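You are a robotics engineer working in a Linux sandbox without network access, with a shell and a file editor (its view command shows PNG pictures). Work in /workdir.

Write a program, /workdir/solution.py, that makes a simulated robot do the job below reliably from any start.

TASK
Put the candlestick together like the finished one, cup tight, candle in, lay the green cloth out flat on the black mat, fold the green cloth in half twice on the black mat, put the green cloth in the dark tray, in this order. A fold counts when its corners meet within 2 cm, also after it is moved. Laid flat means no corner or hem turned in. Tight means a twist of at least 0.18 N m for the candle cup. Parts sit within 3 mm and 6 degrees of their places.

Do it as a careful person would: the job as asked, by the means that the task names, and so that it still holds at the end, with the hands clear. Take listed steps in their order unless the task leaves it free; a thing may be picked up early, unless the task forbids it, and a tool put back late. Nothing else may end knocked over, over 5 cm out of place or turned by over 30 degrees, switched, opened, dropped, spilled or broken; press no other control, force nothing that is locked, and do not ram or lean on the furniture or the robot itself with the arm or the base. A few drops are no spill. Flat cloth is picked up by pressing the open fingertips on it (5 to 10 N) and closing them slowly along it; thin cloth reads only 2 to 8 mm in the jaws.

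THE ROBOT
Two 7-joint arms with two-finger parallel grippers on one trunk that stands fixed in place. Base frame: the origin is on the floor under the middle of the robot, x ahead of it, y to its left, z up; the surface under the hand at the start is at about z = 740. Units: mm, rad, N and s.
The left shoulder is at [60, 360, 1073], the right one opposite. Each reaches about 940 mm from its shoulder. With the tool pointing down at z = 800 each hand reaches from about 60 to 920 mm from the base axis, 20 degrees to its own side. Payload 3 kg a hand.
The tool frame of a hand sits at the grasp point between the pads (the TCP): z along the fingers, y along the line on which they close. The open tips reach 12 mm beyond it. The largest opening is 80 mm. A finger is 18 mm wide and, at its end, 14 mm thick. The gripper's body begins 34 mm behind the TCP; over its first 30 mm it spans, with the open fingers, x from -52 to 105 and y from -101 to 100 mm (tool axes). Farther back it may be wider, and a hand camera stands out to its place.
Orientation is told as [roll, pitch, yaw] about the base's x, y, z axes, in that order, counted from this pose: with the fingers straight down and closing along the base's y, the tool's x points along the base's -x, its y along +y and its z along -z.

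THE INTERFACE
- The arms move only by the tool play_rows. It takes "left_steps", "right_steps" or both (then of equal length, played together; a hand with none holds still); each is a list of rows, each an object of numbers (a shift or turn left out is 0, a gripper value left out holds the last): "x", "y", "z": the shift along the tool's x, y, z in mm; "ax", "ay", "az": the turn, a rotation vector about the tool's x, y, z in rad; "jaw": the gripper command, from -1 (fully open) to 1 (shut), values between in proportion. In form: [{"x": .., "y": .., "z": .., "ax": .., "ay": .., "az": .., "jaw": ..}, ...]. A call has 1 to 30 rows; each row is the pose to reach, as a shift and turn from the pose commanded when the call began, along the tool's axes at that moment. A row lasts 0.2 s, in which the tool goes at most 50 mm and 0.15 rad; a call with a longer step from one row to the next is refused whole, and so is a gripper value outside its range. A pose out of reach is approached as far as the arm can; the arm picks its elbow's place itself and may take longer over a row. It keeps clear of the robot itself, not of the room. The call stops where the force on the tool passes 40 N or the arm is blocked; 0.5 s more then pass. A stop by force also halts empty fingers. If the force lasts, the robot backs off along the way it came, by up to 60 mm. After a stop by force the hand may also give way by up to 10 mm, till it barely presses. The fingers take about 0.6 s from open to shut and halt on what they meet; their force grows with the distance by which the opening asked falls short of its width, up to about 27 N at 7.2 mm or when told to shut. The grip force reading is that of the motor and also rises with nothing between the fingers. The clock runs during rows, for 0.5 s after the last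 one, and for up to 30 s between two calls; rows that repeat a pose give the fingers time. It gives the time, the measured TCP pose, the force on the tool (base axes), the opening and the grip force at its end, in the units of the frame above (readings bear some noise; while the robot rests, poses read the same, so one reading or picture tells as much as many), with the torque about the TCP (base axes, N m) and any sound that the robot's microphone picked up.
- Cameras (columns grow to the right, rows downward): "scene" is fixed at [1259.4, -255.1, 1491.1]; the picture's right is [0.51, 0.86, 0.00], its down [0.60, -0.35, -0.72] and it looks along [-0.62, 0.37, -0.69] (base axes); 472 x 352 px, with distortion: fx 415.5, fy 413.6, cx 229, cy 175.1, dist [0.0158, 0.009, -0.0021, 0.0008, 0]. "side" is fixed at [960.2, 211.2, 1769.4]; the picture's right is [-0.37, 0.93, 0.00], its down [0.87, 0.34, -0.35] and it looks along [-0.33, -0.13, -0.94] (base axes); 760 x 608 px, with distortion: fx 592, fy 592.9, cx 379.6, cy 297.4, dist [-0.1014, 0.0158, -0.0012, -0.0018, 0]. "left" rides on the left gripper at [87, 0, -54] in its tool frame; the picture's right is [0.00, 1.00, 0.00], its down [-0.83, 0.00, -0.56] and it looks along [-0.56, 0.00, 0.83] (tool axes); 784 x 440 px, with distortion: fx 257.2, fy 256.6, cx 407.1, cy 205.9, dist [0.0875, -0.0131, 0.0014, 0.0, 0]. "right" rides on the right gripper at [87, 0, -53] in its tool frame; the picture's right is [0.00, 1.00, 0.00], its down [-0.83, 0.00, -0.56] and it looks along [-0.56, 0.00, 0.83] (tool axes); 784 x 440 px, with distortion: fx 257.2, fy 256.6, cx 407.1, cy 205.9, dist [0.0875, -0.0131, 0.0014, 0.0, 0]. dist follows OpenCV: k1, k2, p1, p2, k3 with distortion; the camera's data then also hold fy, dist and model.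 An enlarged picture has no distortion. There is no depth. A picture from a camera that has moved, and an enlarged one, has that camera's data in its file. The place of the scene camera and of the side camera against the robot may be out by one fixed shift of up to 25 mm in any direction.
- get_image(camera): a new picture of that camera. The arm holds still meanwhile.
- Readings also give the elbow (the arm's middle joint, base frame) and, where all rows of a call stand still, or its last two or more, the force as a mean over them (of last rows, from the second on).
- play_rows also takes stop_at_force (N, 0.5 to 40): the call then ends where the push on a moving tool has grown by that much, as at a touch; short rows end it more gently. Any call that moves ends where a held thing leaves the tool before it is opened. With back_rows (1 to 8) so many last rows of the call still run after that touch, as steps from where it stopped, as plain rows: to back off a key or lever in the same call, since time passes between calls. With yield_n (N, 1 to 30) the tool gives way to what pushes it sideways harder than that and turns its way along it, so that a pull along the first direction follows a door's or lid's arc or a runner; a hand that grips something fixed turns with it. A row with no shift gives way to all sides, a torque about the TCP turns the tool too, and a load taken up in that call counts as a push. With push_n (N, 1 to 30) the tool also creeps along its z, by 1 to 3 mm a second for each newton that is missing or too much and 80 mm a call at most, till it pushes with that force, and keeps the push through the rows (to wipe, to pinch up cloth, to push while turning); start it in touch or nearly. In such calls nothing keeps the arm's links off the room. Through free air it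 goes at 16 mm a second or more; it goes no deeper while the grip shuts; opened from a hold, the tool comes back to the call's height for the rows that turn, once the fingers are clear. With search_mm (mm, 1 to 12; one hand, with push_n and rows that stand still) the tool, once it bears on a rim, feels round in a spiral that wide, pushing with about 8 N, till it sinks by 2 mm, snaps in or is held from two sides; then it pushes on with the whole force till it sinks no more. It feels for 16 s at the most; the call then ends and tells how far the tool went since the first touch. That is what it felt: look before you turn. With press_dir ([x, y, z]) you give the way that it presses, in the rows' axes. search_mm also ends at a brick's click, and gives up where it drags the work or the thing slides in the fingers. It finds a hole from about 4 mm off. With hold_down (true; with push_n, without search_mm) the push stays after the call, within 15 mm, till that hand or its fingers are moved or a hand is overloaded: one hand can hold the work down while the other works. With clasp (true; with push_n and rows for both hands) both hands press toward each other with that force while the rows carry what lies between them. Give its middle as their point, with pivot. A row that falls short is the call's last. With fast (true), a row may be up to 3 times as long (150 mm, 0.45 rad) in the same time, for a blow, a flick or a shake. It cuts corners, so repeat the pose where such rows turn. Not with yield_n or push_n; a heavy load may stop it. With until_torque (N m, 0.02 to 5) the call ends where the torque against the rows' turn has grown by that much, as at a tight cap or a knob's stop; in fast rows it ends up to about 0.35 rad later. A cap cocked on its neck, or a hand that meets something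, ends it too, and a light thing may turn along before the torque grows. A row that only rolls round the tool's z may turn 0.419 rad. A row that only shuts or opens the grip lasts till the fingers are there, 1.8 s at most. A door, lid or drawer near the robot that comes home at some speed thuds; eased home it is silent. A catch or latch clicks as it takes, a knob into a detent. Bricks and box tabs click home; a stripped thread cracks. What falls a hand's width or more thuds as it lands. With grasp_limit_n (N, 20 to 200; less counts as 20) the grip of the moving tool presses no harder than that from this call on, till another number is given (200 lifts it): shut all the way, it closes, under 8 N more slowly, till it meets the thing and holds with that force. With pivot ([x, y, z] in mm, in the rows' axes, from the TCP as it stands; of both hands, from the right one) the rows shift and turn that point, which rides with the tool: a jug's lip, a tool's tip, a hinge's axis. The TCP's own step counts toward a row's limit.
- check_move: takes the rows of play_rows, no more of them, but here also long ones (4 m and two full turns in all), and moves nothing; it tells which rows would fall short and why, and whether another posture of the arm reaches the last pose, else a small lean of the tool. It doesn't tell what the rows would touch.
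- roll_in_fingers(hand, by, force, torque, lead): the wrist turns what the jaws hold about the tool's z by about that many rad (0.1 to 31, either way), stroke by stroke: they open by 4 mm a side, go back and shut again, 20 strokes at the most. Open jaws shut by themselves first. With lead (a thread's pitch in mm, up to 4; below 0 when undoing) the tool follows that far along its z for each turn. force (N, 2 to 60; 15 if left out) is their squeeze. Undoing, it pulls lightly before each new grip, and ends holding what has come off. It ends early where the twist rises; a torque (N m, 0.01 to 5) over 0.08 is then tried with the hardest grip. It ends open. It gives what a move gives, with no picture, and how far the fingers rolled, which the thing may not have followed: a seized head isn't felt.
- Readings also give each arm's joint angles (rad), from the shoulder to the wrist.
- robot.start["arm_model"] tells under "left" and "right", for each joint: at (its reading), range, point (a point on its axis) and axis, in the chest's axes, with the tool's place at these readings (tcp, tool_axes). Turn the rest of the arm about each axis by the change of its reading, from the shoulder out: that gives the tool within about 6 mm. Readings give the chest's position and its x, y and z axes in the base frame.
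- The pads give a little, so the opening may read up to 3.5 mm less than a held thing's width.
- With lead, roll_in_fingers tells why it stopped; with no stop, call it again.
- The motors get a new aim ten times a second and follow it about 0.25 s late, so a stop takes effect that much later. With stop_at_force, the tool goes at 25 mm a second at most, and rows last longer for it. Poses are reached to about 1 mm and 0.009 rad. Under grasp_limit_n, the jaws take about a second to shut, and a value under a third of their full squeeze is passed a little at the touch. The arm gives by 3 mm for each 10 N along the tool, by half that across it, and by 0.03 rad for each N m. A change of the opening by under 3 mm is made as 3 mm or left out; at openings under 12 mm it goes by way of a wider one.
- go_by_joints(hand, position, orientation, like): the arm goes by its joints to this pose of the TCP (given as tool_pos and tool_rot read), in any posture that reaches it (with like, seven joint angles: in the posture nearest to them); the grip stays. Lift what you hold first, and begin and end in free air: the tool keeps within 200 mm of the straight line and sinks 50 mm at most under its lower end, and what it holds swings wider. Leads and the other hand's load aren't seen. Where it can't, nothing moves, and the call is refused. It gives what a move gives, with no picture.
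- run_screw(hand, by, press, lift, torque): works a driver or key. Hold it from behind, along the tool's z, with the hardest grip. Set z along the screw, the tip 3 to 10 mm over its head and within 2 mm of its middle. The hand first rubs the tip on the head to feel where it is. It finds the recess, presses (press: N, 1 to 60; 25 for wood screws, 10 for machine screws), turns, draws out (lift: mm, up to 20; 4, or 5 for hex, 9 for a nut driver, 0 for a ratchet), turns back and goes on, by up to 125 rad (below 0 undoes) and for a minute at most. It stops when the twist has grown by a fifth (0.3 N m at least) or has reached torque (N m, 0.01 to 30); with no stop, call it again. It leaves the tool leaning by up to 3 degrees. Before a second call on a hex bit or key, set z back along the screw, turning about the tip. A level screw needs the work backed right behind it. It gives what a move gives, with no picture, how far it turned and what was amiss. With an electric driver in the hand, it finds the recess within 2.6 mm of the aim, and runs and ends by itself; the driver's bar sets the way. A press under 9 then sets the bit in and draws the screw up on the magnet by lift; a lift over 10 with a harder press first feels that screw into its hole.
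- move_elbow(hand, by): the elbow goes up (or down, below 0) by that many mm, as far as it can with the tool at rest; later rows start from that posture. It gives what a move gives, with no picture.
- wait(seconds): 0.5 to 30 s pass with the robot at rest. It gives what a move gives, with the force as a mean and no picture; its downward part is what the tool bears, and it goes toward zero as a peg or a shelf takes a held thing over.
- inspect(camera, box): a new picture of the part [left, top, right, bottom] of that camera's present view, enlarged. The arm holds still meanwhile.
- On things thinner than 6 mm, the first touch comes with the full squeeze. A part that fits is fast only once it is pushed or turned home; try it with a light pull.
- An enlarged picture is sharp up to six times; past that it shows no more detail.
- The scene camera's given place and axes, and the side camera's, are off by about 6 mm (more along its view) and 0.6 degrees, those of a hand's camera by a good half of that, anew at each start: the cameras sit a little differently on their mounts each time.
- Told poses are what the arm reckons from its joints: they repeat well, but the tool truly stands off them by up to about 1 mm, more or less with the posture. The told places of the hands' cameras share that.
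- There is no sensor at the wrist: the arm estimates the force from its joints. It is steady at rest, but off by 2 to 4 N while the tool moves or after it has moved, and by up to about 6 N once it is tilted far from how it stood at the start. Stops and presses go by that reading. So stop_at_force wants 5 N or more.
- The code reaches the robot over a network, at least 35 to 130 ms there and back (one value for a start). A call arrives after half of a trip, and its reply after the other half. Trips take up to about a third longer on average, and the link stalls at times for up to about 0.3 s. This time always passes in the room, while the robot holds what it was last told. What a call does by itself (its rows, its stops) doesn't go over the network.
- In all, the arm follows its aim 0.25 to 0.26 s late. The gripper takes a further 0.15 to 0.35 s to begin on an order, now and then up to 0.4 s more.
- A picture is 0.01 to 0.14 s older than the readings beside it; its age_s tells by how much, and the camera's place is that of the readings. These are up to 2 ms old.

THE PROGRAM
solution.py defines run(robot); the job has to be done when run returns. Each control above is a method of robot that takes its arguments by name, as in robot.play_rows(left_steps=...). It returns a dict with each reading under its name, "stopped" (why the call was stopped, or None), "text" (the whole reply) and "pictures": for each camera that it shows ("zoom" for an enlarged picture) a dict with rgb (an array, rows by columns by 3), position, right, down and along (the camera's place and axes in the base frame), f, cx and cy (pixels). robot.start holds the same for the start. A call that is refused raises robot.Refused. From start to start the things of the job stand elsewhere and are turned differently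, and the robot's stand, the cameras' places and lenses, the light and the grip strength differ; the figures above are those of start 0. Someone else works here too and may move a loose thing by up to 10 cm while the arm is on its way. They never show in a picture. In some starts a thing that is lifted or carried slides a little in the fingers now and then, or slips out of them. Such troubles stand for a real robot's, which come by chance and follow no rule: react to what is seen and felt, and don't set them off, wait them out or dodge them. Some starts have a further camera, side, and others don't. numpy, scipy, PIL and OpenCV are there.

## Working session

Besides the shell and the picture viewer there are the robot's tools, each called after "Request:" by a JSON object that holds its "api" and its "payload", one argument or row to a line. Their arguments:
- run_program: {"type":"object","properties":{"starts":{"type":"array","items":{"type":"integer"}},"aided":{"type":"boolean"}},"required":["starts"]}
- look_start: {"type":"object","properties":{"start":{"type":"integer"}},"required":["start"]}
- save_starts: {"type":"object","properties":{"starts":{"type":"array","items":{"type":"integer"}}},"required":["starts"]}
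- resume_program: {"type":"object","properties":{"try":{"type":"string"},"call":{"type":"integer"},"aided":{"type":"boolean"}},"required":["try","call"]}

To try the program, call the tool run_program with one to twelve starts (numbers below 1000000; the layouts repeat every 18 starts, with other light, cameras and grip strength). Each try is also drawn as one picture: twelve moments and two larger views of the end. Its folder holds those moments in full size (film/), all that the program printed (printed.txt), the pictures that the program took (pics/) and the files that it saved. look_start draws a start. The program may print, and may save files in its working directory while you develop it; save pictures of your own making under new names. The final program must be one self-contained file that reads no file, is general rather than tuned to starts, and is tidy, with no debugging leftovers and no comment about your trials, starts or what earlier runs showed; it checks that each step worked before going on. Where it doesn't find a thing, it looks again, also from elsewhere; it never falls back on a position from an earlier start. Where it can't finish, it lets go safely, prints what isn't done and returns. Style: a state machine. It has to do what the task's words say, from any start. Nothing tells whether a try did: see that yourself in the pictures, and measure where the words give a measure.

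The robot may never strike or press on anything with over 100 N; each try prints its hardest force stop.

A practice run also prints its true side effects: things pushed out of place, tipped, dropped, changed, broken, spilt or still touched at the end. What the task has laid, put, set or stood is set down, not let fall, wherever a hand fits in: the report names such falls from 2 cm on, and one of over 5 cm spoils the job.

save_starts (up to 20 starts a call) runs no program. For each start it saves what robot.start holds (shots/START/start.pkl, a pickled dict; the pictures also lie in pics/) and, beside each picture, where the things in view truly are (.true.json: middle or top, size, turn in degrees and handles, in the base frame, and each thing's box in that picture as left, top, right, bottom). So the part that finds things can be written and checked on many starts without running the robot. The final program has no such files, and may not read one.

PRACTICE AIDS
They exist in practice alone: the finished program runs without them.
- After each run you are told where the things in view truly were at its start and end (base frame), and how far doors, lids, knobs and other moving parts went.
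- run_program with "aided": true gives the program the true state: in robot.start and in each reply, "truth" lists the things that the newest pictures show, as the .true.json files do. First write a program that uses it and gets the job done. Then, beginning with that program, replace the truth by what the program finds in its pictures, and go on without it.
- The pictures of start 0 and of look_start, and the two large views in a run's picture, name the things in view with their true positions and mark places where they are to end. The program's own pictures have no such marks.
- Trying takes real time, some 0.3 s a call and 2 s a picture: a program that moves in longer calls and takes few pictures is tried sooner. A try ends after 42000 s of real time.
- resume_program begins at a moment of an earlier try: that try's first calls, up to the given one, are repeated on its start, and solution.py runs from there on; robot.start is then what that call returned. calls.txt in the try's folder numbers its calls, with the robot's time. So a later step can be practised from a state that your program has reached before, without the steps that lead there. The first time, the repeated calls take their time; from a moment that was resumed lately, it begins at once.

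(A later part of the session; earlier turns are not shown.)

```bash
cd /workdir; cat src/30_table.py src/40_parts.py
```

```text
# ---------------------------------------------------------------------------------------------------------------
# Seeing the table: colours, the mat, the tray and the cloth
# ---------------------------------------------------------------------------------------------------------------

def green(view):
    hue, saturation, value = view.hsv
    return (hue > 100) & (hue < 178) & (saturation > 0.2) & (saturation * value > 0.03)


def black(view):
    _, saturation, value = view.hsv
    return (saturation * value < 0.06) & (value < 0.36)


def brown(view):
    green_share, blue_share, _ = view.tint
    return closed((green_share < 1.0) & (blue_share > 1.15 * green_share), 2)


def disc(radius):
    size = 2 * int(round(radius)) + 1
    return cv2.getStructuringElement(cv2.MORPH_ELLIPSE, (size, size))


def opened(mask, radius):
    return cv2.morphologyEx(mask.astype(np.uint8), cv2.MORPH_OPEN, disc(radius)) > 0


def closed(mask, radius):
    return cv2.morphologyEx(mask.astype(np.uint8), cv2.MORPH_CLOSE, disc(radius)) > 0


def grown(mask, radius):
    return cv2.dilate(mask.astype(np.uint8), disc(radius)) > 0


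def patches(mask):
    """The connected patches of a mask, largest first."""
    count, labels, stats, _ = cv2.connectedComponentsWithStats(mask.astype(np.uint8))
    return [labels == k for k in sorted(range(1, count), key=lambda k: -stats[k, cv2.CC_STAT_AREA])[:40]]


def seen_as(colour, views, grid, z):
    """The cells of a level plane that have this colour in most of the views that show them."""
    points = at(grid.xy, z)
    shown = np.array([view.sees(points) for view in views])
    votes = np.array([view.sample(points, colour(view)) for view in views])
    return (votes * shown).sum(0) > 0.5 * shown.sum(0)


def cloth_pixels(view):
    """Green, with the white stripes that lie between or beside it."""
    hue, saturation, value = view.hsv
    body = opened(green(view), 1)
    reach = view.focal[0] * 16.0 / (view.position[2] - TABLE_GUESS)
    gap = cv2.distanceTransform((~body).astype(np.uint8), cv2.DIST_L2, 3)
    mat_level = value[black(view) & (gap > reach) & (gap < 3 * reach)]
    bright = value > 1.6 * (np.median(mat_level) if len(mat_level) > 50 else 0.2)
    stripes = bright & ((saturation < 0.17) | ((hue > 55) & (hue < 190))) & (gap < reach)
    return closed(body | stripes, max(1, reach / 8)) & (view.hidden == 0)


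def find_mat(views, table_z):
    """The large black square, roughly; None if no view shows it."""
    grid = Grid((350, -700), (1250, 700), 3.0)
    dark = seen_as(lambda view: black(view) | cloth_pixels(view), views, grid, table_z + MAT_THICKNESS)
    for patch in patches(opened(ndimage.binary_fill_holes(dark), 8)):
        mat = Rectangle.around(grid.xy[patch])
        if 250 < mat.size.min() and mat.size.max() < 520 and patch.sum() * grid.cell ** 2 > 0.8 * mat.size.prod():
            return mat
    return None


def mat_edge_pixels(view, mat, table_z, reach):
    """Pixels on the mat's edges, each with the number of its edge and the height of the rim that shows."""
    found = []
    offsets = np.linspace(-reach - 3, reach + 3, 61)
    corners = mat.corners()
    for edge in range(4):
        start, end = corners[edge], corners[(edge + 1) % 4]
        outward = -left_of(unit(end - start))
        z = table_z + (0.0 if (view.position[:2] - start) @ outward > 0 else MAT_THICKNESS)
        feet = start + np.linspace(0.04, 0.96, 24)[:, None] * (end - start)
        points = at(feet[:, None] + offsets[:, None] * outward, z)
        levels = ndimage.uniform_filter1d(view.sample(points, view.rgb[..., 0]), 3, axis=1)
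        for line, level, shown in zip(points, levels, view.sees(points, 6).all(1)):
            inside, outside = level[:6].mean(), level[-6:].mean()
            bright = level > (inside + outside) / 2
            steps = np.flatnonzero(np.diff(bright))
            if shown and inside < 85 and outside > 1.7 * inside and len(steps) == 1:
                k = steps[0]
                share = ((inside + outside) / 2 - level[k]) / (level[k + 1] - level[k])
                found.append((*view.project(line[k] + share * (line[k + 1] - line[k])), edge, z))
    return np.array(found).reshape(-1, 4)


def fit_mat_and_cameras(views, mat, table_z):
    """The mat's edges must coincide in all views: that tells how each hand's camera sits on its mount."""
    spread = np.array([3.0, 3.0, 3.0, 0.006, 0.006, 0.006])

    def unpack(x):
        return Rectangle(x[:2], x[2:4], x[4] / 200), {hand: x[5 + 6 * k:11 + 6 * k] * spread
                                                      for k, hand in enumerate(HANDS)}

    def misses(x, marks):
        rectangle, errors = unpack(x)
        parts = [0.3 * x[5:]]
        for view, mark in zip(views, marks):
            if len(mark):
                local = rectangle.local(view.correct(errors[view.camera]).on_plane(mark[:, :2], mark[:, 3]))
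                edge = mark[:, 2].astype(int)
                axis, sign = (edge + 1) % 2, np.array([-1, 1, 1, -1])[edge]
                parts.append(sign * local[np.arange(len(edge)), axis] - rectangle.size[axis] / 2)
        return np.concatenate(parts)

    x = np.r_[mat.centre, mat.size, mat.yaw * 200, np.zeros(12)]
    for reach in (16.0, 6.0, 3.0):
        marks = [mat_edge_pixels(view, unpack(x)[0], table_z, reach) for view in views]
        x = least_squares(misses, x, args=(marks,), loss="soft_l1", f_scale=0.4).x
        rest = misses(x, marks)[12:]
    mat, errors = unpack(x)
    for view in views:
        view.correct(errors[view.camera])
    if len(rest) < 100 or np.median(np.abs(rest)) > 1.0:
        raise Setback("the mat's edges do not agree between the pictures")
    return mat, errors


def find_tray(views, table_z):
    """The rim of the dark tray, or None.  Only steep views count, for its floor shines in the others."""
    grid = Grid((450, -700), (1150, 800), 2.5)
    points = at(grid.xy, table_z + TRAY_RIM)
    shown = np.array([view.sees(points) & (np.linalg.norm(grid.xy - view.position[:2], axis=-1) < 480.0)
                      for view in views])
    votes = np.array([view.sample(points, brown(view)) > 0.5 for view in views]) & shown
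    dark = ndimage.binary_fill_holes(votes.sum(0) > 0.7 * shown.sum(0))
    for patch in patches(opened(dark, 10)):
        tray = Rectangle.around(grid.xy[patch])
        if 190 < tray.size.min() and tray.size.max() < 260 and patch.sum() * grid.cell ** 2 > 0.9 * tray.size.prod():
            return tray
    return None


def map_table(views, mat, grid, table_z):
    """Where the table is, and how high things may stand on it: all space is solid that no view looks through."""
    bare = []
    for view in views:
        green_share, blue_share, _ = view.tint
        wood = (np.abs(green_share - 1.0) < 0.09) & (blue_share > 0.86) & (blue_share < 1.3)
        mask = view.paint(wood.astype(np.uint8), at(grid.xy[mat.outside(grid.xy) < 3.0], table_z))
        bare.append(opened(mask | cloth_pixels(view), 2) & (view.hidden == 0))

    def looked_through(points):
        pixels = [np.clip(view.project(points), 0, view.size - 1).round().astype(int) for view in views]
        return sum(view.sees(points) & mask[spots[..., 1], spots[..., 0]]
                   for view, mask, spots in zip(views, bare, pixels))

    free = looked_through(at(grid.xy, table_z))
    wood = patches(opened(free > 1, 2))[0]
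    hull = cv2.convexHull(np.argwhere(wood)[:, ::-1].astype(np.int32))
    columns = np.flatnonzero(wood.any(0))
    fronts = grid.xy[wood.argmax(0)[columns], columns]
    slope, start = siegelslopes(*fronts.T)
    top = (cv2.fillConvexPoly(np.zeros(grid.shape, np.uint8), hull, 1) > 0) & (grid.xy @ [1.0, -slope] >= start)
    solid, heights = opened(top & (free == 0), 1), np.zeros(grid.shape)
    for height in np.arange(10.0, 290.0, 10.0):
        heights[solid] = height
        solid[solid] = looked_through(at(grid.xy[solid], table_z + height)) == 0
    return top, heights


@dataclass
class Tip:
    """A point of the cloth's outline that is worth a pinch."""
    point: np.ndarray
    inward: np.ndarray
    sides: np.ndarray  # the ways in which the outline leaves it
    likeness: float  # how well it looks like one of the cloth's own corners, up to 1


class Shape:
    """The cloth from above."""

    @classmethod
    def seen_in(cls, view, z, around):
        """The cloth near a place, or None."""
        grid = Grid(around - 330, around + 330, 1.0)
        found = patches(opened(closed(view.sample(at(grid.xy, z), cloth_pixels(view)) > 0.5, 2), 1.5))
        return cls(view, z, grid, found[0]) if found and found[0].sum() > 3000 else None

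    def __init__(self, view, z, grid, mask):
        self.grid, points = grid, at(grid.xy, z)
        self.mask = ndimage.binary_fill_holes(mask)
        self.shown = view.sees(points)
        self.outline = self.grid.outline(self.mask)
        self.area = float(self.mask.sum())
        self.centre = self.grid.xy[self.mask].mean(0)
        colour = view.sample(points).astype(float) + 1
        paleness = colour[..., 0] / colour[..., 1]
        self.stripes = self.mask & (paleness > (np.percentile(paleness[self.mask], 35) + 1) / 2)

    @property
    def whole(self):
        return bool(self.shown[grown(self.mask, 3)].all())

    def covers(self, points):
        return self.grid.lookup(self.mask, points, False)

    def corners(self):
        """The outline's points nearest to the corners of the rectangle round it."""
        return [self.outline[np.argmin(np.linalg.norm(self.outline - corner, axis=1))]
                for corner in Rectangle.around(self.outline).corners()]

    def meeting_points(self):
        """Taken as four-sided: where its edges would meet, and how far the cloth stays short of each such point."""
        frame, points, gaps = Rectangle.around(self.outline), [], []
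        local = frame.local(self.outline)
        for signs in SQUARE[:, :2]:
            inset = frame.size / 2 - local * signs
            edges = []
            for along, across in (inset.T, inset.T[::-1]):
                on_edge = (along > 35.0) & (along < 110.0) & (across < 35.0)
                edges.append(np.polyfit(along[on_edge], across[on_edge], 1) if on_edge.sum() > 10 else np.zeros(2))
            (slope, start), (other_slope, other_start) = edges
            meeting = np.linalg.lstsq([[-slope, 1.0], [1.0, -other_slope]], [start, other_start], rcond=None)[0]
            points.append(frame.place((frame.size / 2 - meeting) * signs))
            gaps.append((inset - meeting).sum(1).min() / math.sqrt(2))
        return np.array(points), np.array(gaps)

    def misfit(self, size):
        """By how many mm the outline departs from a rectangle of this size, in its sides, corners or area."""
        points, gaps = self.meeting_points()
        sides = np.linalg.norm(points - np.roll(points, -1, 0), axis=1)
        return max(np.abs(sides - np.tile(size, 2)).max(), 1.6 * gaps.max(),
                   1.5 * abs(self.area - math.prod(size)) / sum(size))

    def tips(self, bluntest=2.45):
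        ring = ndimage.gaussian_filter1d(self.outline, 1.5, axis=0, mode="wrap")
        back, ahead = np.roll(ring, 22, 0) - ring, np.roll(ring, -22, 0) - ring
        angles = np.arctan2(ahead[:, 0] * back[:, 1] - ahead[:, 1] * back[:, 0], (back * ahead).sum(1)) % (2 * math.pi)
        sharpest = ndimage.minimum_filter1d(angles, 25, mode="wrap")
        tips = []
        for k in np.flatnonzero((angles == sharpest) & (angles < bluntest)):
            around = np.roll(self.outline, 50 - k, 0)[:101]
            if self.grid.lookup(self.shown, around[50] + 8 * box_corners((-1, 1), (-1, 1), (0,))[:, :2]).all():
                near = around[40:61]
                point = near[np.argmin(near @ (unit(back[k]) + unit(ahead[k])))]
                sides = np.array([unit(around[80:92].mean(0) - around[55:62].mean(0)),
                                  unit(around[9:21].mean(0) - around[39:46].mean(0))])
                tips.append(Tip(point, unit(sides.sum(0)), sides, self.corner_likeness(point, sides)))
        return tips

    def hem_ends(self, tip):
        """How far the outline runs straight on from a tip: a point near the end of each long run."""
        ring = np.roll(self.outline, -np.argmin(np.linalg.norm(self.outline - tip.point, axis=1)), 0) - tip.point
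        ends = []
        for turning in (1, -1):
            run = ring[::turning]
            straight = [k for k in range(40, min(len(run) // 2, 330), 4) if norm(run[k]) < CLOTH_SIDE
                        and np.abs(run[:k] @ left_of(unit(run[k]))).max() < 8.0]
            if straight and norm(run[straight[-1]]) > 175.0:
                along = unit(run[straight[-1]])
                for back in (30.0, 70.0):
                    point = tip.point + run[np.argmin(np.abs(run[:straight[-1]] @ along - norm(run[straight[-1]]) + back))]
                    ends.append(Tip(point, turning * left_of(along), np.array([along, -along]), 0.0))
        return ends

    def weave(self, point):
        """The direction of the threads near a point, up to a quarter turn."""
        slopes = np.gradient(ndimage.gaussian_filter(self.stripes.astype(float), 2.0))
        slope = slopes[0] + 1j * slopes[1]
        weight = np.exp(-((self.grid.xy - point) ** 2).sum(-1) / 35.0 ** 2) * ~grown(~self.mask, 4)
        return float(np.angle((weight * slope ** 4 / (np.abs(slope) ** 2 + 1e-9)).sum()) / 4)

    def corner_likeness(self, point, sides):
        """A true corner is square, and the stripes run along one of its hems at their proper distances."""
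        along, across = np.meshgrid(np.arange(4.0, 46.0, 2.0), np.arange(1.0, 66.0, 1.0))
        best = 0.0
        for first, second in (sides, sides[::-1]):
            for slant in np.linspace(-0.2, 0.2, 5):
                spots = point + along[..., None] * first + (across + slant * along)[..., None] * second
                inside = self.covers(spots)
                seen = self.grid.lookup(self.stripes, spots, False)
                for start, scale in itertools.product((0.0, STRIPE_WIDTH), (0.86, 0.93, 1.0, 1.06)):
                    due = (across / scale + start) % STRIPE_PITCH < STRIPE_WIDTH
                    due &= inside & (across > 1.5 * start)
                    overlap = 2 * (seen & due).sum() / (seen.sum() + due.sum() + 1)
                    best = max(best, overlap * min(1.0, inside.mean() + 0.1))
        return best * math.exp(-(sides[0] @ sides[1] / 0.55) ** 2)


# ---------------------------------------------------------------------------------------------------------------
# Seeing the candlestick's parts
# ---------------------------------------------------------------------------------------------------------------

def ramp(values, low, high):
    return np.clip((values - low) / (high - low), 0.0, 1.0)


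def brass(view):
    """From 0 to 1: yellower than the table, or a highlight."""
    green_share, blue_share, brightness = view.tint
    return np.maximum(ramp(blue_share, 0.86, 0.6), ramp(green_share, 1.04, 1.09) * ramp(brightness, 1.3, 1.55))


def wax(view):
    green_share, blue_share, _ = view.tint
    return ramp(green_share, 0.8, 0.45) * ramp(blue_share, 0.65, 0.82)


@functools.lru_cache(maxsize=40)
def blurred(colour, view, pixels):
    return cv2.GaussianBlur(colour(view), (0, 0), pixels)


@dataclass(frozen=True)
class Part:
    """A turned part."""
    name: str
    profile: tuple  # (height, radius) from the bottom up
    grip: float  # the TCP's height over the part's bottom
    width: float  # between the fingers
    falls: tuple = ()  # the tilts at which it may come to rest after a fall
    waist: tuple = ()  # the grip and the width when it has fallen
    slack: float = 0.0  # set down so much short of a quarter turn, it still rocks upright
    colour: object = brass

    @property
    def height(self):
        return self.profile[-1][0]

    @property
    def radius(self):
        return max(radius for _, radius in self.profile)

    @property
    def reversible(self):
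        return self.profile[0][1] == self.profile[-1][1]


ON_SIDE, UPSIDE_DOWN = math.pi / 2, math.pi
FOOT = Part("foot", ((0, 46), (5, 46), (12, 36), (24, 12), (28, 12)), 122.0, 6.0)
BALL = Part("ball", ((0, 9), (3, 13.5), (8, 17), (13, 18), (18, 17), (23, 13.5), (26, 9)), 17.0, 35.0,
            (ON_SIDE - 0.15,), (16.0, 35.0), 0.4)
STEM = Part("stem", ((0, 12), (4, 12), (8, 8), (42, 8), (46, 12), (50, 12)), 47.0, 23.5,
            (ON_SIDE,), (28.0, 16.0), 0.16)
COLLAR = Part("collar", ((0, 9), (3, 14.5), (13, 14.5), (16, 9)), 15.0, 28.5, (ON_SIDE,), (14.0, 28.5), 0.5)
PAN = Part("drip pan", ((0, 10.5), (5, 14), (10.5, 27), (17, 27)), 16.0, 52.5, (UPSIDE_DOWN,), (11.5, 52.5), 0.16)
CUP = Part("cup", ((0, 8), (3, 8), (11.5, 14), (29, 13.2), (36.3, 15.5)), 28.0, 29.0,
           (ON_SIDE - 0.06, UPSIDE_DOWN), (23.0, 28.0), 0.22)
CANDLE = Part("candle", ((0, 10.5), (90, 10.5), (94, 5)), 80.0, 21.0, (ON_SIDE,), (68.0, 21.0), 0.04, wax)
PARTS = (FOOT, BALL, STEM, COLLAR, PAN, CUP, CANDLE)
ROD_RADIUS, ROD_TOP, WICK_TOP = 3.0, 141.0, 100.0


def rings(profile, count):
    circle = np.array([way(angle) for angle in np.linspace(0, 2 * math.pi, count, endpoint=False)])
    return np.array([at(radius * circle, float(height)) for height, radius in profile])


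class Stance:
    """How a part rests: the spot under its middle, and its lean, a level vector toward which its bottom points."""

    def __init__(self, part, spot, lean=(0.0, 0.0)):
        self.part, self.spot, self.lean = part, np.array(spot, float), np.array(lean, float)
        self.place, self.tilt = self.spot[:2], norm(self.lean)
        self.turn = lean_turn(self.lean)
        shape = rings(part.profile, 24) @ self.turn.T
        self.base = self.spot - at(self.turn[:2, 2] * part.height / 2, shape[..., 2].min())
        self.points = self.base + shape

    def on_axis(self, height):
        return self.base + height * self.turn[:, 2]

    def swung(self, angle):
        return Stance(self.part, self.spot, self.tilt * way(angle_of(self.lean) + angle))


def silhouette(view, stance):
    """Points on the outline of a part as a camera sees it, counted from its spot, and which way is out at each."""
    profile = stance.part.profile
    points = rings(profile, 72)
    outward = at(rings([(0, 1)], 72)[0], 0.0)
    closed_profile = np.array([(profile[0][0], 0.0), *profile, (profile[-1][0], 0.0)], float)
    rise, spread = np.diff(closed_profile, axis=0).T
    normals = rise[:, None, None] * outward - spread[:, None, None] * UP
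    eye = (view.position - stance.base) @ stance.turn
    facing = (normals * (eye - points[[0, *range(len(points))]])).sum(-1)
    round_about = np.cross(UP, outward)
    marks = [(points[i, k], round_about[k], unit(normals[i, k]) + unit(normals[i + 1, k]))
             for i, k in zip(*np.nonzero(facing[:-1] * facing[1:] < 0))
             if k % max(1, round(25.0 / profile[i][1])) == 0]
    for i, k in zip(*np.nonzero((facing * np.roll(facing, -1, 1))[1:-1] < 0)):
        low, high = points[i, k], points[i + 1, k]
        marks += [(low + share * (high - low), high - low, normals[i + 1, k])
                  for share in np.arange(1.0, norm(high - low), 3.0) / norm(high - low)]
    edge, tangents, hints = map(np.array, zip(*marks))
    out = np.cross(tangents, eye - edge)
    out *= (np.sign((out * hints).sum(1)) / np.linalg.norm(out, axis=1))[:, None]
    edge, out, points = stance.base + edge @ stance.turn.T, out @ stance.turn.T, stance.base + points @ stance.turn.T
    mask = np.zeros(view.rgb.shape[:2], np.uint8)
    for pair in zip(points, points[1:]):
        view.paint(mask, np.concatenate(pair))
    clear = max(1.0, 2.0 * norm(eye) / view.focal[0])
    outer = view.sample((edge + clear * out)[None], mask)[0] < 0.5
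    return edge[outer] - stance.spot, out[outer]


def agreement(view, colour, outline, spots, blur):
    """For each of these spots: how well the picture's colour edges follow the outline, up to 1; None if unseen."""
    offsets, out = outline
    shown = view.sees(spots.mean(0) + offsets, 4)
    if shown.sum() < max(8, 0.5 * len(shown)):
        return None
    pixel = norm(view.position - spots[0]) / view.focal[0]
    gap = max(blur, 1.3 * pixel)
    smooth = blurred(colour, view, round(0.5 * gap / pixel, 1))
    points = spots[:, None] + offsets[shown]
    return (view.sample(points - gap * out[shown], smooth) - view.sample(points + gap * out[shown], smooth)).mean(1)


def locate(views, stance, reach):
    """How well a part fits the pictures (up to 1) and where, looked for up to reach from where it is guessed."""
    lattice = at(np.array(list(itertools.product(range(-4, 5), repeat=2)), float), 0.0)
    outlines = [(view, silhouette(view, stance)) for view in views if view.sees(stance.spot + 5.0 * UP)]
    spot, step = stance.spot, reach / 4
    while step > 0.06:
        spots = spot + step * lattice
        scores = [agreement(view, stance.part.colour, outline, spots, max(step, 0.8)) for view, outline in outlines]
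        scores = [score for score in scores if score is not None]
        if not scores:
            return 0.0, stance
        mean = np.mean(scores, 0)
        spot, step = spots[np.argmax(mean)], step / 3
    return float(mean.max()), Stance(stance.part, spot, stance.lean)


def best_fit(views, stances, reach):
    return max((locate(views, stance, reach) for stance in stances), key=lambda fitted: fitted[0])


def locate_lying(views, stance, reach):
    """Like locate, for a part on its side that may point any way."""
    step = min(0.35, 14.0 / stance.part.height)
    fit, stance = best_fit(views, [stance.swung(angle) for angle in np.arange(0.0, 2 * math.pi, step)], reach)
    for step in (step / 3, step / 8):
        fit, stance = best_fit(views, [stance.swung(angle) for angle in (-step, 0.0, step, math.pi)], 2.0)
    return fit, stance


def locate_any_way_up(views, part, spot, reach):
    """Like locate, for a part that may have fallen over."""
    fits = [(locate if tilt in (0.0, UPSIDE_DOWN) else locate_lying)(views, Stance(part, spot, (tilt, 0.0)), reach)
            for tilt in (0.0, *part.falls)]
    return max(fits, key=lambda fitted: fitted[0])


def thickest(grid, mask, z):
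    """The spots where a mask is thicker than round about, the thickest first."""
    depth = ndimage.gaussian_filter(ndimage.distance_transform_edt(mask), 1.0)
    peaks = (depth == ndimage.maximum_filter(depth, 11)) & (depth > 2.0)
    return list(at(grid.xy[peaks][np.argsort(-depth[peaks])], z))


def find_parts(views, parts, table_z):
    """The stances of these parts within the right hand's reach; those not seen are left out."""
    grid = Grid((500, -750), (1050, 450), 2.0)
    points = at(grid.xy, table_z + 9.0)
    shown = np.array([view.sees(points) for view in views])
    near = np.linalg.norm(grid.xy - SHOULDER["right"][:2], axis=-1) < 940.0
    found = {}
    for colour in (brass, wax):
        wanted = [part for part in parts if part.colour is colour]
        votes = np.array([view.sample(points, closed(colour(view) > 0.6, 2)) for view in views]) * shown
        solid = ndimage.binary_fill_holes((votes.sum(0) > np.maximum(0.7 * shown.sum(0), 1.5)) & near)
        spots = thickest(grid, solid, table_z)[:14]
        fits = [[locate(views, Stance(part, spot), 6.0) for spot in spots] for part in wanted]
        scores = np.array([[fit for fit, _ in row] for row in fits], ndmin=2)
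        found.update({wanted[i]: fits[i][k][1] for i, k in zip(*linear_sum_assignment(scores, maximize=True))
                      if scores[i, k] > 0.58})
        while missing := [part for part in wanted if part not in found]:
            for stance in found.values():
                solid &= KDTree(filled(stance.points.reshape(-1, 3), 3.0)[:, :2]).query(grid.xy, 1, 0, 2, 4.0)[0] > 4.0
            spots = [at(grid.xy[patch].mean(0), table_z) for patch in patches(opened(solid, 2))[:4]]
            spots += [spot for spot in thickest(grid, solid, table_z)[:3]
                      if all(norm(spot - other) > 6.0 for other in spots)]
            fit, stance = max((locate_any_way_up(views, part, spot, 6.0) for part in missing for spot in spots),
                              key=lambda fitted: fitted[0], default=(0.0, None))
            if fit < 0.42:
                break
            found[stance.part] = stance
    return found
```

```bash
cd /workdir; cat src/50_bench.py src/90_job.py
```

```text
# ---------------------------------------------------------------------------------------------------------------
# Keeping clear of things
# ---------------------------------------------------------------------------------------------------------------

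def hand_points(pose, opening, solids=slice(None)):
    return pose.place(np.concatenate(hand_skin(4 * math.ceil(opening / 4))[solids]))


def forearm_points(hand, pose):
    """The underside of the wrist and of the forearm, with the elbow up."""
    wrist = wrist_of(hand, pose)
    span = min(norm(wrist - SHOULDER[hand]), ARM_SPAN)
    line = unit(wrist - SHOULDER[hand])
    along = (UPPER_ARM ** 2 - FOREARM ** 2 + span ** 2) / (2 * span)
    elbow = SHOULDER[hand] + along * line + math.sqrt(max(UPPER_ARM ** 2 - along ** 2, 0)) * unit(UP - line[2] * line)
    spine = np.r_[np.linspace(pose.point - WRIST_BACK * pose.axes[:, 2], wrist, 5), np.linspace(wrist, elbow, 16)]
    aside = at(left_of(unit(line[:2])), 0.0)
    rib = np.array([88.0 * math.cos(a) * aside - 64.0 * math.sin(a) * UP for a in np.linspace(0, math.pi, 11)])
    return (spine[:, None] + rib).reshape(-1, 3)


def gap_between_hands(poses, opening):
    left, right = (hand_points(poses[hand], opening)[::2] for hand in HANDS)
    return min(float(KDTree(left).query(right, distance_upper_bound=60.0)[0].min()), 60.0)


class Bench:
    """What is known of the table, and how the hands get about above it."""

    CRUISE = 320.0  # over the table: above all that stands within reach

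    def __init__(self, robot):
        self.arms = Arms(robot)
        self.table_z = TABLE_GUESS
        self.mat = self.tray = None
        self.grid = Grid((400, -750), (1150, 850), 5.0)
        self.top = np.ones(self.grid.shape, bool)  # where the table is
        self.heights = np.zeros(self.grid.shape)  # of the things that are not to be moved
        self.padded = []  # the same and the tray's rim, with ever wider margins
        self.standing = {}  # the job's things, each as upright cylinders: (place, radius, height)

    @property
    def mat_z(self):
        return self.table_z + MAT_THICKNESS

    def spot(self, place):
        """The point of the table top, the mat or the tray's floor at a place."""
        if self.tray.outside(place) < 0:
            return at(place, self.table_z + TRAY_FLOOR)
        return at(place, self.mat_z if self.mat.outside(place) < 0 else self.table_z)

    def room(self, points, ignore=()):
        """The least distance from these points to the things on the table, up to 30 mm."""
        height = points[:, 2] - self.table_z
        least = 30.0
        for margin, heights in self.padded:
            if np.any(height < self.grid.lookup(heights, points, -99.0)):
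                least = margin - 5.0
                break
        for name, cylinders in self.standing.items():
            for place, radius, top in () if name in ignore else cylinders:
                aside, above = np.linalg.norm(points[:, :2] - place, axis=1) - radius, height - top
                distance = np.hypot(np.maximum(aside, 0), np.maximum(above, 0)) + np.minimum(np.maximum(aside, above), 0)
                least = min(least, float(distance.min()))
        return least

    def note_tray(self, tray):
        self.tray, outside = tray, tray.outside(self.grid.xy)
        heights = np.where((outside < 2.5) & (outside > -7.5), TRAY_RIM, self.heights)
        self.padded = [(margin, np.where(tall > 0, tall + margin, -99.0)) for margin in (0.0, 5.0, 10.0, 20.0, 30.0)
                       for tall in [cv2.dilate(heights, disc(margin / self.grid.cell))]]

    def room_for(self, hand, pose, opening, ignore=()):
        return self.room(np.r_[hand_points(pose, opening), forearm_points(hand, pose)], ignore)

    def free_places(self, radius, wish, enough, ignore=()):
        """Places on the bare table for a round thing, best first: with enough room round it, and near a wish."""
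        bare = self.top & (self.padded[0][1] < 0) & (self.mat.outside(self.grid.xy) > 0)
        room = (ndimage.distance_transform_edt(bare) - 0.5) * self.grid.cell
        for name, cylinders in self.standing.items():
            for place, wide, _ in () if name in ignore else cylinders:
                room = np.minimum(room, np.linalg.norm(self.grid.xy - place, axis=-1) - wide)
        places, room = self.grid.xy[room > radius + 4.0], room[room > radius + 4.0] - radius
        return places[np.argsort(0.05 * np.linalg.norm(places - wish, axis=1) - np.minimum(room, enough))]

    def resting(self, pose, opening, z, hover=0.0):
        """The pose raised or lowered till the fingertips hover over a plane, the rest of the hand clear of it."""
        tips = hand_points(pose, opening, slice(2))[:, 2].min() - z - hover
        body = hand_points(pose, opening, slice(2, None))[:, 2].min() - z - 6.0
        return pose.moved(-UP * min(tips, body))

    def aloft(self, hand, point, yaw):
        pose = within_reach(hand, at(point, self.table_z + self.CRUISE), yaw, most=1.0)
        if pose is None:
            raise Setback("a place is out of reach")
        return pose

    def rise(self, *hands):
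        """Straight up to cruising height."""
        low = [hand for hand in hands if self.arms.aim[hand].point[2] < self.table_z + self.CRUISE - 15.0]
        paths = {}
        for hand in low:
            here = self.arms.aim[hand]
            top = here.at_height(self.table_z + self.CRUISE)
            paths[hand] = [drawn_in(hand, here.blend(top, 0.4)), drawn_in(hand, top, 10.0)]
        if paths:
            self.arms.follow(paths, step=44.0)

    def parking(self, hand, yaw=None):
        side = 310.0 if hand == "left" else -390.0
        middle = 90.0 if self.mat is None else self.mat.centre[1]
        return Pose((530.0, middle + side, self.table_z + self.CRUISE), self.arms.aim[hand].yaw if yaw is None else yaw)

    def park(self, *hands):
        self.rise(*hands)
        away = [hand for hand in hands if norm(self.arms.aim[hand].point - self.parking(hand).point) > 20.0]
        paths = {}
        for hand in away:
            spot = self.parking(hand)
            low, high = heading(hand, spot.point) + np.array(YAW_RANGE[hand])
            paths[hand] = [self.parking(hand, np.clip(spot.yaw, low, high))]
        if paths:
            self.arms.follow(paths, step=44.0)

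    def cruise(self, hand, pose, **options):
        """Up, and across to a pose at cruising height; wide turns are made on the spot, where they go faster."""
        self.rise(hand)
        here = self.arms.aim[hand]
        turn = pose.yaw - here.yaw
        on_the_way = max(norm(pose.point - here.point) / 44.0 * Arms.TURN_PER_ROW - norm(pose.lean - here.lean), 0.3)
        first = here.turned(turn - math.copysign(on_the_way, turn))
        path = [first, pose] if abs(turn) > on_the_way + 0.5 and yaw_allowed(hand, first) else [pose]
        if self.arms.move(hand, *path, step=44.0, **options):
            raise Setback("the " + hand + " hand was stopped on its way")

    def overhead(self, hand, point, height=400.0):
        """The pose from which the hand's camera looks straight down on a point."""
        for lean in np.arange(0.4, 0.75, 0.05):
            pose = Pose(np.zeros(3), math.pi if hand == "right" else -math.pi, (lean, 0.0))
            pose = pose.to(at(point, self.table_z + height) - pose.place([87.0, 0.0, -54.0]))
            if reach_left(hand, pose) > 8.0:
                return pose
        return self.overhead(hand, point - 20.0 * way(heading(hand, point)), height)

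    def looks_from(self, hand, poses):
        self.park(*(other for other in HANDS if other != hand))
        views = []
        for pose in poses:
            self.cruise(hand, pose, width=80.0)
            views.append(self.arms.look(hand))
        return views

    def look_beside_mat(self, shift):
        """Views from all round of the table on the right of the mat."""
        middle = self.mat.centre + shift
        poses = [self.aloft("right", middle + offset, yaw) for offset, yaw in
                 (((-10, -150), -1.2), ((-130, -130), 0.0), ((-130, -360), 0.0), ((-90, -650), 1.4))]
        return self.looks_from("right", poses + [self.overhead("right", middle + [30, -310], 385.0)])

    def find_mat(self):
        views = [self.arms.look(hand) for hand in HANDS]
        for hand, yaw in itertools.product(HANDS, (0.0, -0.9, 0.9)):
            self.mat = find_mat(views, self.table_z)
            if self.mat:
                return views
            views += self.looks_from(hand, [self.parking(hand, yaw)])
        raise Setback("the black mat is not to be seen")

    def touch_mat(self, views):
        """Feel the table's height, on a part of the mat that is in plain view."""
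        arms, grid = self.arms, self.grid
        bare = seen_as(lambda view: black(view) & ~cloth_pixels(view), views, grid, self.mat_z)
        room = grid.cell * ndimage.distance_transform_edt(bare & (self.mat.outside(grid.xy) < 0))
        merit = np.minimum(room, 40.0) - 0.02 * np.linalg.norm(grid.xy - self.mat.place([-140.0, -40.0]), axis=-1)
        spot = grid.xy[np.unravel_index(np.argmax(merit), grid.shape)]
        touching = Pose(at(spot, self.mat_z + TIP), -1.1)
        self.cruise("right", self.aloft("right", spot, touching.yaw), width=0.0)
        arms.move("right", touching.moved(UP * 25.0))
        stopped = arms.move("right", touching.moved(-UP * 20.0), step=3.0, stop_at_force=8.0)
        felt = arms.pose("right").point[2] - TIP - MAT_THICKNESS
        self.rise("right")
        if not stopped:
            raise Setback("the table was not felt")
        self.table_z = felt

    def survey(self, shift):
        """Find the mat, the tray and all that stands about, and how the cameras sit.  Gives the parts' stances."""
        self.rise(*HANDS)
        views = self.find_mat()
        middle = self.mat.centre + shift
        views += self.looks_from("left", [self.overhead("left", middle + [-15, 40]),
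                                          self.aloft("left", middle + [-150, 300], 0.0)])
        self.park("left")
        self.touch_mat(views)
        beside = self.look_beside_mat(shift)
        views += beside + self.looks_from("right", [self.overhead("right", middle + [-15, -20]),
                                                    self.aloft("right", middle + [-20, -170], 1.57)])
        self.mat, self.arms.camera_error = fit_mat_and_cameras(views, self.mat, self.table_z)
        tray = find_tray(views, self.table_z)
        if tray is None:
            raise Setback("the dark tray is not to be seen")
        self.top, heights = map_table(views, self.mat, self.grid, self.table_z)
        parts = find_parts(beside, PARTS, self.table_z)
        for part, stance in parts.items():
            heights[np.linalg.norm(self.grid.xy - stance.place, axis=-1) < part.radius + 16.0] = 0.0
        heights[tray.outside(self.grid.xy) < 15.0] = 0.0
        self.heights = np.where(heights > 180.0, 280.0, heights)
        self.note_tray(tray)
        return parts

    def check_tray(self):
        """See from where the left hand is whether the tray is still in its place, and follow it if not."""
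        seen = find_tray([self.arms.look("left")], self.table_z)
        if seen is None or norm(seen.centre - self.tray.centre) > 15.0:
            above = self.overhead("left", (seen or self.tray).centre)
            self.note_tray(find_tray(self.looks_from("left", [above]), self.table_z) or self.tray)
# ---------------------------------------------------------------------------------------------------------------
# The state machine
# ---------------------------------------------------------------------------------------------------------------

class State(enum.IntEnum):
    SURVEY = enum.auto()
    STAND_FOOT = enum.auto()
    THREAD_PART = enum.auto()
    SET_ON_CUP = enum.auto()
    TIGHTEN_CUP = enum.auto()
    PUT_IN_CANDLE = enum.auto()
    JUDGE_CANDLESTICK = enum.auto()
    FIND_PARTS = enum.auto()  # after a setback with the candlestick
    JUDGE_OPEN_CLOTH = enum.auto()
    SPREAD = enum.auto()
    SMOOTH = enum.auto()
    FOLD_FIRST = enum.auto()
    JUDGE_STRIP = enum.auto()
    FOLD_SECOND = enum.auto()
    JUDGE_PACKET = enum.auto()
    STOW = enum.auto()
    UNFOLD = enum.auto()  # after a fold that is not good enough
    PUT_CLOTH_DOWN = enum.auto()  # after a setback with the cloth
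    END = enum.auto()


class Job:
    """Each state is the method of its name: it does one step, checks it and tells the next state."""

    STEPS = ("put the candlestick together", "lay the green cloth out flat", "fold the green cloth twice",
             "put the green cloth in the dark tray")
    MOST_SETBACKS = 10  # in any one state
    TIME_LIMIT = 2600.0
    SIZES = ((292.0, 292.0), (150.0, 296.0), (152.0, 152.0))  # of the cloth's outline after no, one and two folds
    SLACK = (11.0, 13.0, 14.0)  # by how much each may be off
    LOOSE_CORNERS = ([0, 1, 2, 3], [0, 3], [0])

    def __init__(self, robot):
        self.robot = robot
        self.bench = Bench(robot)
        self.stick = CandlestickWork(self.bench)
        self.cloth = ClothWork(self.bench)
        self.steps_done = 0
        self.setbacks = collections.Counter()
        self.shape = None  # the cloth as last seen
        self.folds = 0
        self.stowed = False
        self.smoothed = False
        self.near_misses = 0  # how often the cloth lay open but not quite flat

    def run(self):
        state = State.SURVEY
        while state is not State.END:
            if state in (State.SPREAD, State.UNFOLD, State.FIND_PARTS) and self.clock > self.TIME_LIMIT:
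                break
            state = self.attempt(state)
        self.let_go()
        if self.steps_done < len(self.STEPS):
            print("Not done: " + "; ".join(self.STEPS[self.steps_done:]) + ".")

    @property
    def clock(self):
        return self.bench.arms.reading["clock"]

    def attempt(self, state):
        """Run a state.  A refused move, or a picture that makes no sense, counts as a setback too."""
        try:
            return getattr(self, state.name.lower())()
        except (Setback, self.robot.Refused, ValueError, IndexError) as trouble:
            print(f"{state.name}: {trouble}")
            self.setbacks[state] += 1
            if self.setbacks[state] > self.MOST_SETBACKS:
                return State.END
            if state is State.SURVEY:
                return state
            return State.FIND_PARTS if state <= State.FIND_PARTS else State.PUT_CLOTH_DOWN

    def let_go(self):
        """Set down what is still held and take the hands clear."""
        if self.stick.held:
            self.attempt(State.FIND_PARTS)
        elif self.steps_done:
            self.attempt(State.PUT_CLOTH_DOWN)
        with contextlib.suppress(self.robot.Refused):
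            self.bench.park(*HANDS)

    # The candlestick ---------------------------------------------------------------------------------------------

    def survey(self):
        stances = self.bench.survey(20.0 * self.setbacks[State.SURVEY] * way(2.4 * self.setbacks[State.SURVEY]))
        for part, stance in stances.items():
            self.stick.note(part, stance.place, stance.lean)
        return State.STAND_FOOT if len(stances) == len(PARTS) else State.FIND_PARTS

    def next_on_candlestick(self):
        stick = self.stick
        if not stick.foot_stands_clear():
            return State.STAND_FOOT
        if PAN not in stick.stack:
            return State.THREAD_PART
        if CUP not in stick.stack:
            return State.SET_ON_CUP
        if not stick.tight:
            return State.TIGHTEN_CUP
        return State.JUDGE_CANDLESTICK if CANDLE in stick.stack else State.PUT_IN_CANDLE

    def stand_foot(self):
        self.stick.stand_foot()
        return self.next_on_candlestick()

    def thread_part(self):
        self.stick.thread(PARTS[1 + len(self.stick.stack)])
        return self.next_on_candlestick()

    def set_on_cup(self):
        self.stick.set_on_cup()
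        return self.next_on_candlestick()

    def tighten_cup(self):
        self.stick.tighten_cup()
        return self.next_on_candlestick()

    def put_in_candle(self):
        self.stick.put_in_candle()
        return self.next_on_candlestick()

    def judge_candlestick(self):
        self.stick.check_candle()
        self.steps_done = 1
        return State.JUDGE_OPEN_CLOTH

    def find_parts(self):
        self.stick.put_back()
        self.stick.find()
        return self.next_on_candlestick()

    # The cloth ---------------------------------------------------------------------------------------------------

    def judge_cloth(self):
        return (State.JUDGE_OPEN_CLOTH, State.JUDGE_STRIP, State.JUDGE_PACKET)[self.folds]

    def excess(self):
        """By how much the cloth's outline is farther off its due size than it may be."""
        return self.shape.misfit(self.SIZES[self.folds]) - self.SLACK[self.folds]

    def lies_on(self, ground, margin):
        return ground.outside(self.shape.outline).max() < margin

    def judge_open_cloth(self):
        self.shape = self.cloth.look("right", self.bench.mat.centre, 430.0)
        if self.excess() > 20.0 or not self.lies_on(self.bench.mat, 2.0):
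            return State.SPREAD
        if not self.smoothed:
            return State.SMOOTH
        if self.excess() > min(1.5 * self.near_misses, 7.0):
            self.near_misses += 1
            return State.SPREAD
        self.steps_done = 2
        return State.FOLD_FIRST

    def spread(self):
        self.smoothed = False
        self.cloth.open_further(self.shape)
        return State.JUDGE_OPEN_CLOTH

    def smooth(self):
        self.smoothed = True
        self.cloth.smooth(self.shape, self.LOOSE_CORNERS[self.folds], 2 ** self.folds)
        return self.judge_cloth()

    def fold_first(self):
        self.cloth.fold_first(self.shape)
        self.folds, self.smoothed = 1, False
        return State.JUDGE_STRIP

    def judge_strip(self):
        self.shape = self.cloth.look("left", self.bench.mat.centre + [-60.0, 0.0], 360.0)
        if self.excess() < 20.0 and not self.smoothed:
            return State.SMOOTH
        return State.FOLD_SECOND if self.excess() < 0.0 and self.lies_on(self.bench.mat, 2.0) else State.UNFOLD

    def fold_second(self):
        self.cloth.fold_second(self.shape)
        self.folds, self.smoothed = 2, False
        return State.JUDGE_PACKET

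    def judge_packet(self):
        bench = self.bench
        self.shape = self.cloth.look("left", bench.tray.centre if self.stowed else bench.mat.centre + [-10.0, 70.0], 280.0)
        bench.check_tray()
        if self.excess() < 20.0 and not self.smoothed:
            return State.SMOOTH
        if self.excess() > 0.0:
            return State.UNFOLD
        if self.lies_on(bench.tray, -6.0):
            self.steps_done = 4
            return State.END
        self.steps_done = 3
        return State.STOW if self.lies_on(bench.mat, 2.0) else State.UNFOLD

    def stow(self):
        self.cloth.stow(self.shape)
        self.stowed, self.smoothed = True, False
        return State.JUDGE_PACKET

    def unfold(self):
        self.steps_done, self.folds, self.stowed, self.smoothed = 1, 0, False, False
        self.cloth.shake_out(self.shape, [])
        return State.JUDGE_OPEN_CLOTH

    def put_cloth_down(self):
        self.cloth.put_down()
        return self.judge_cloth()


def run(robot):
    Job(robot).run()
```

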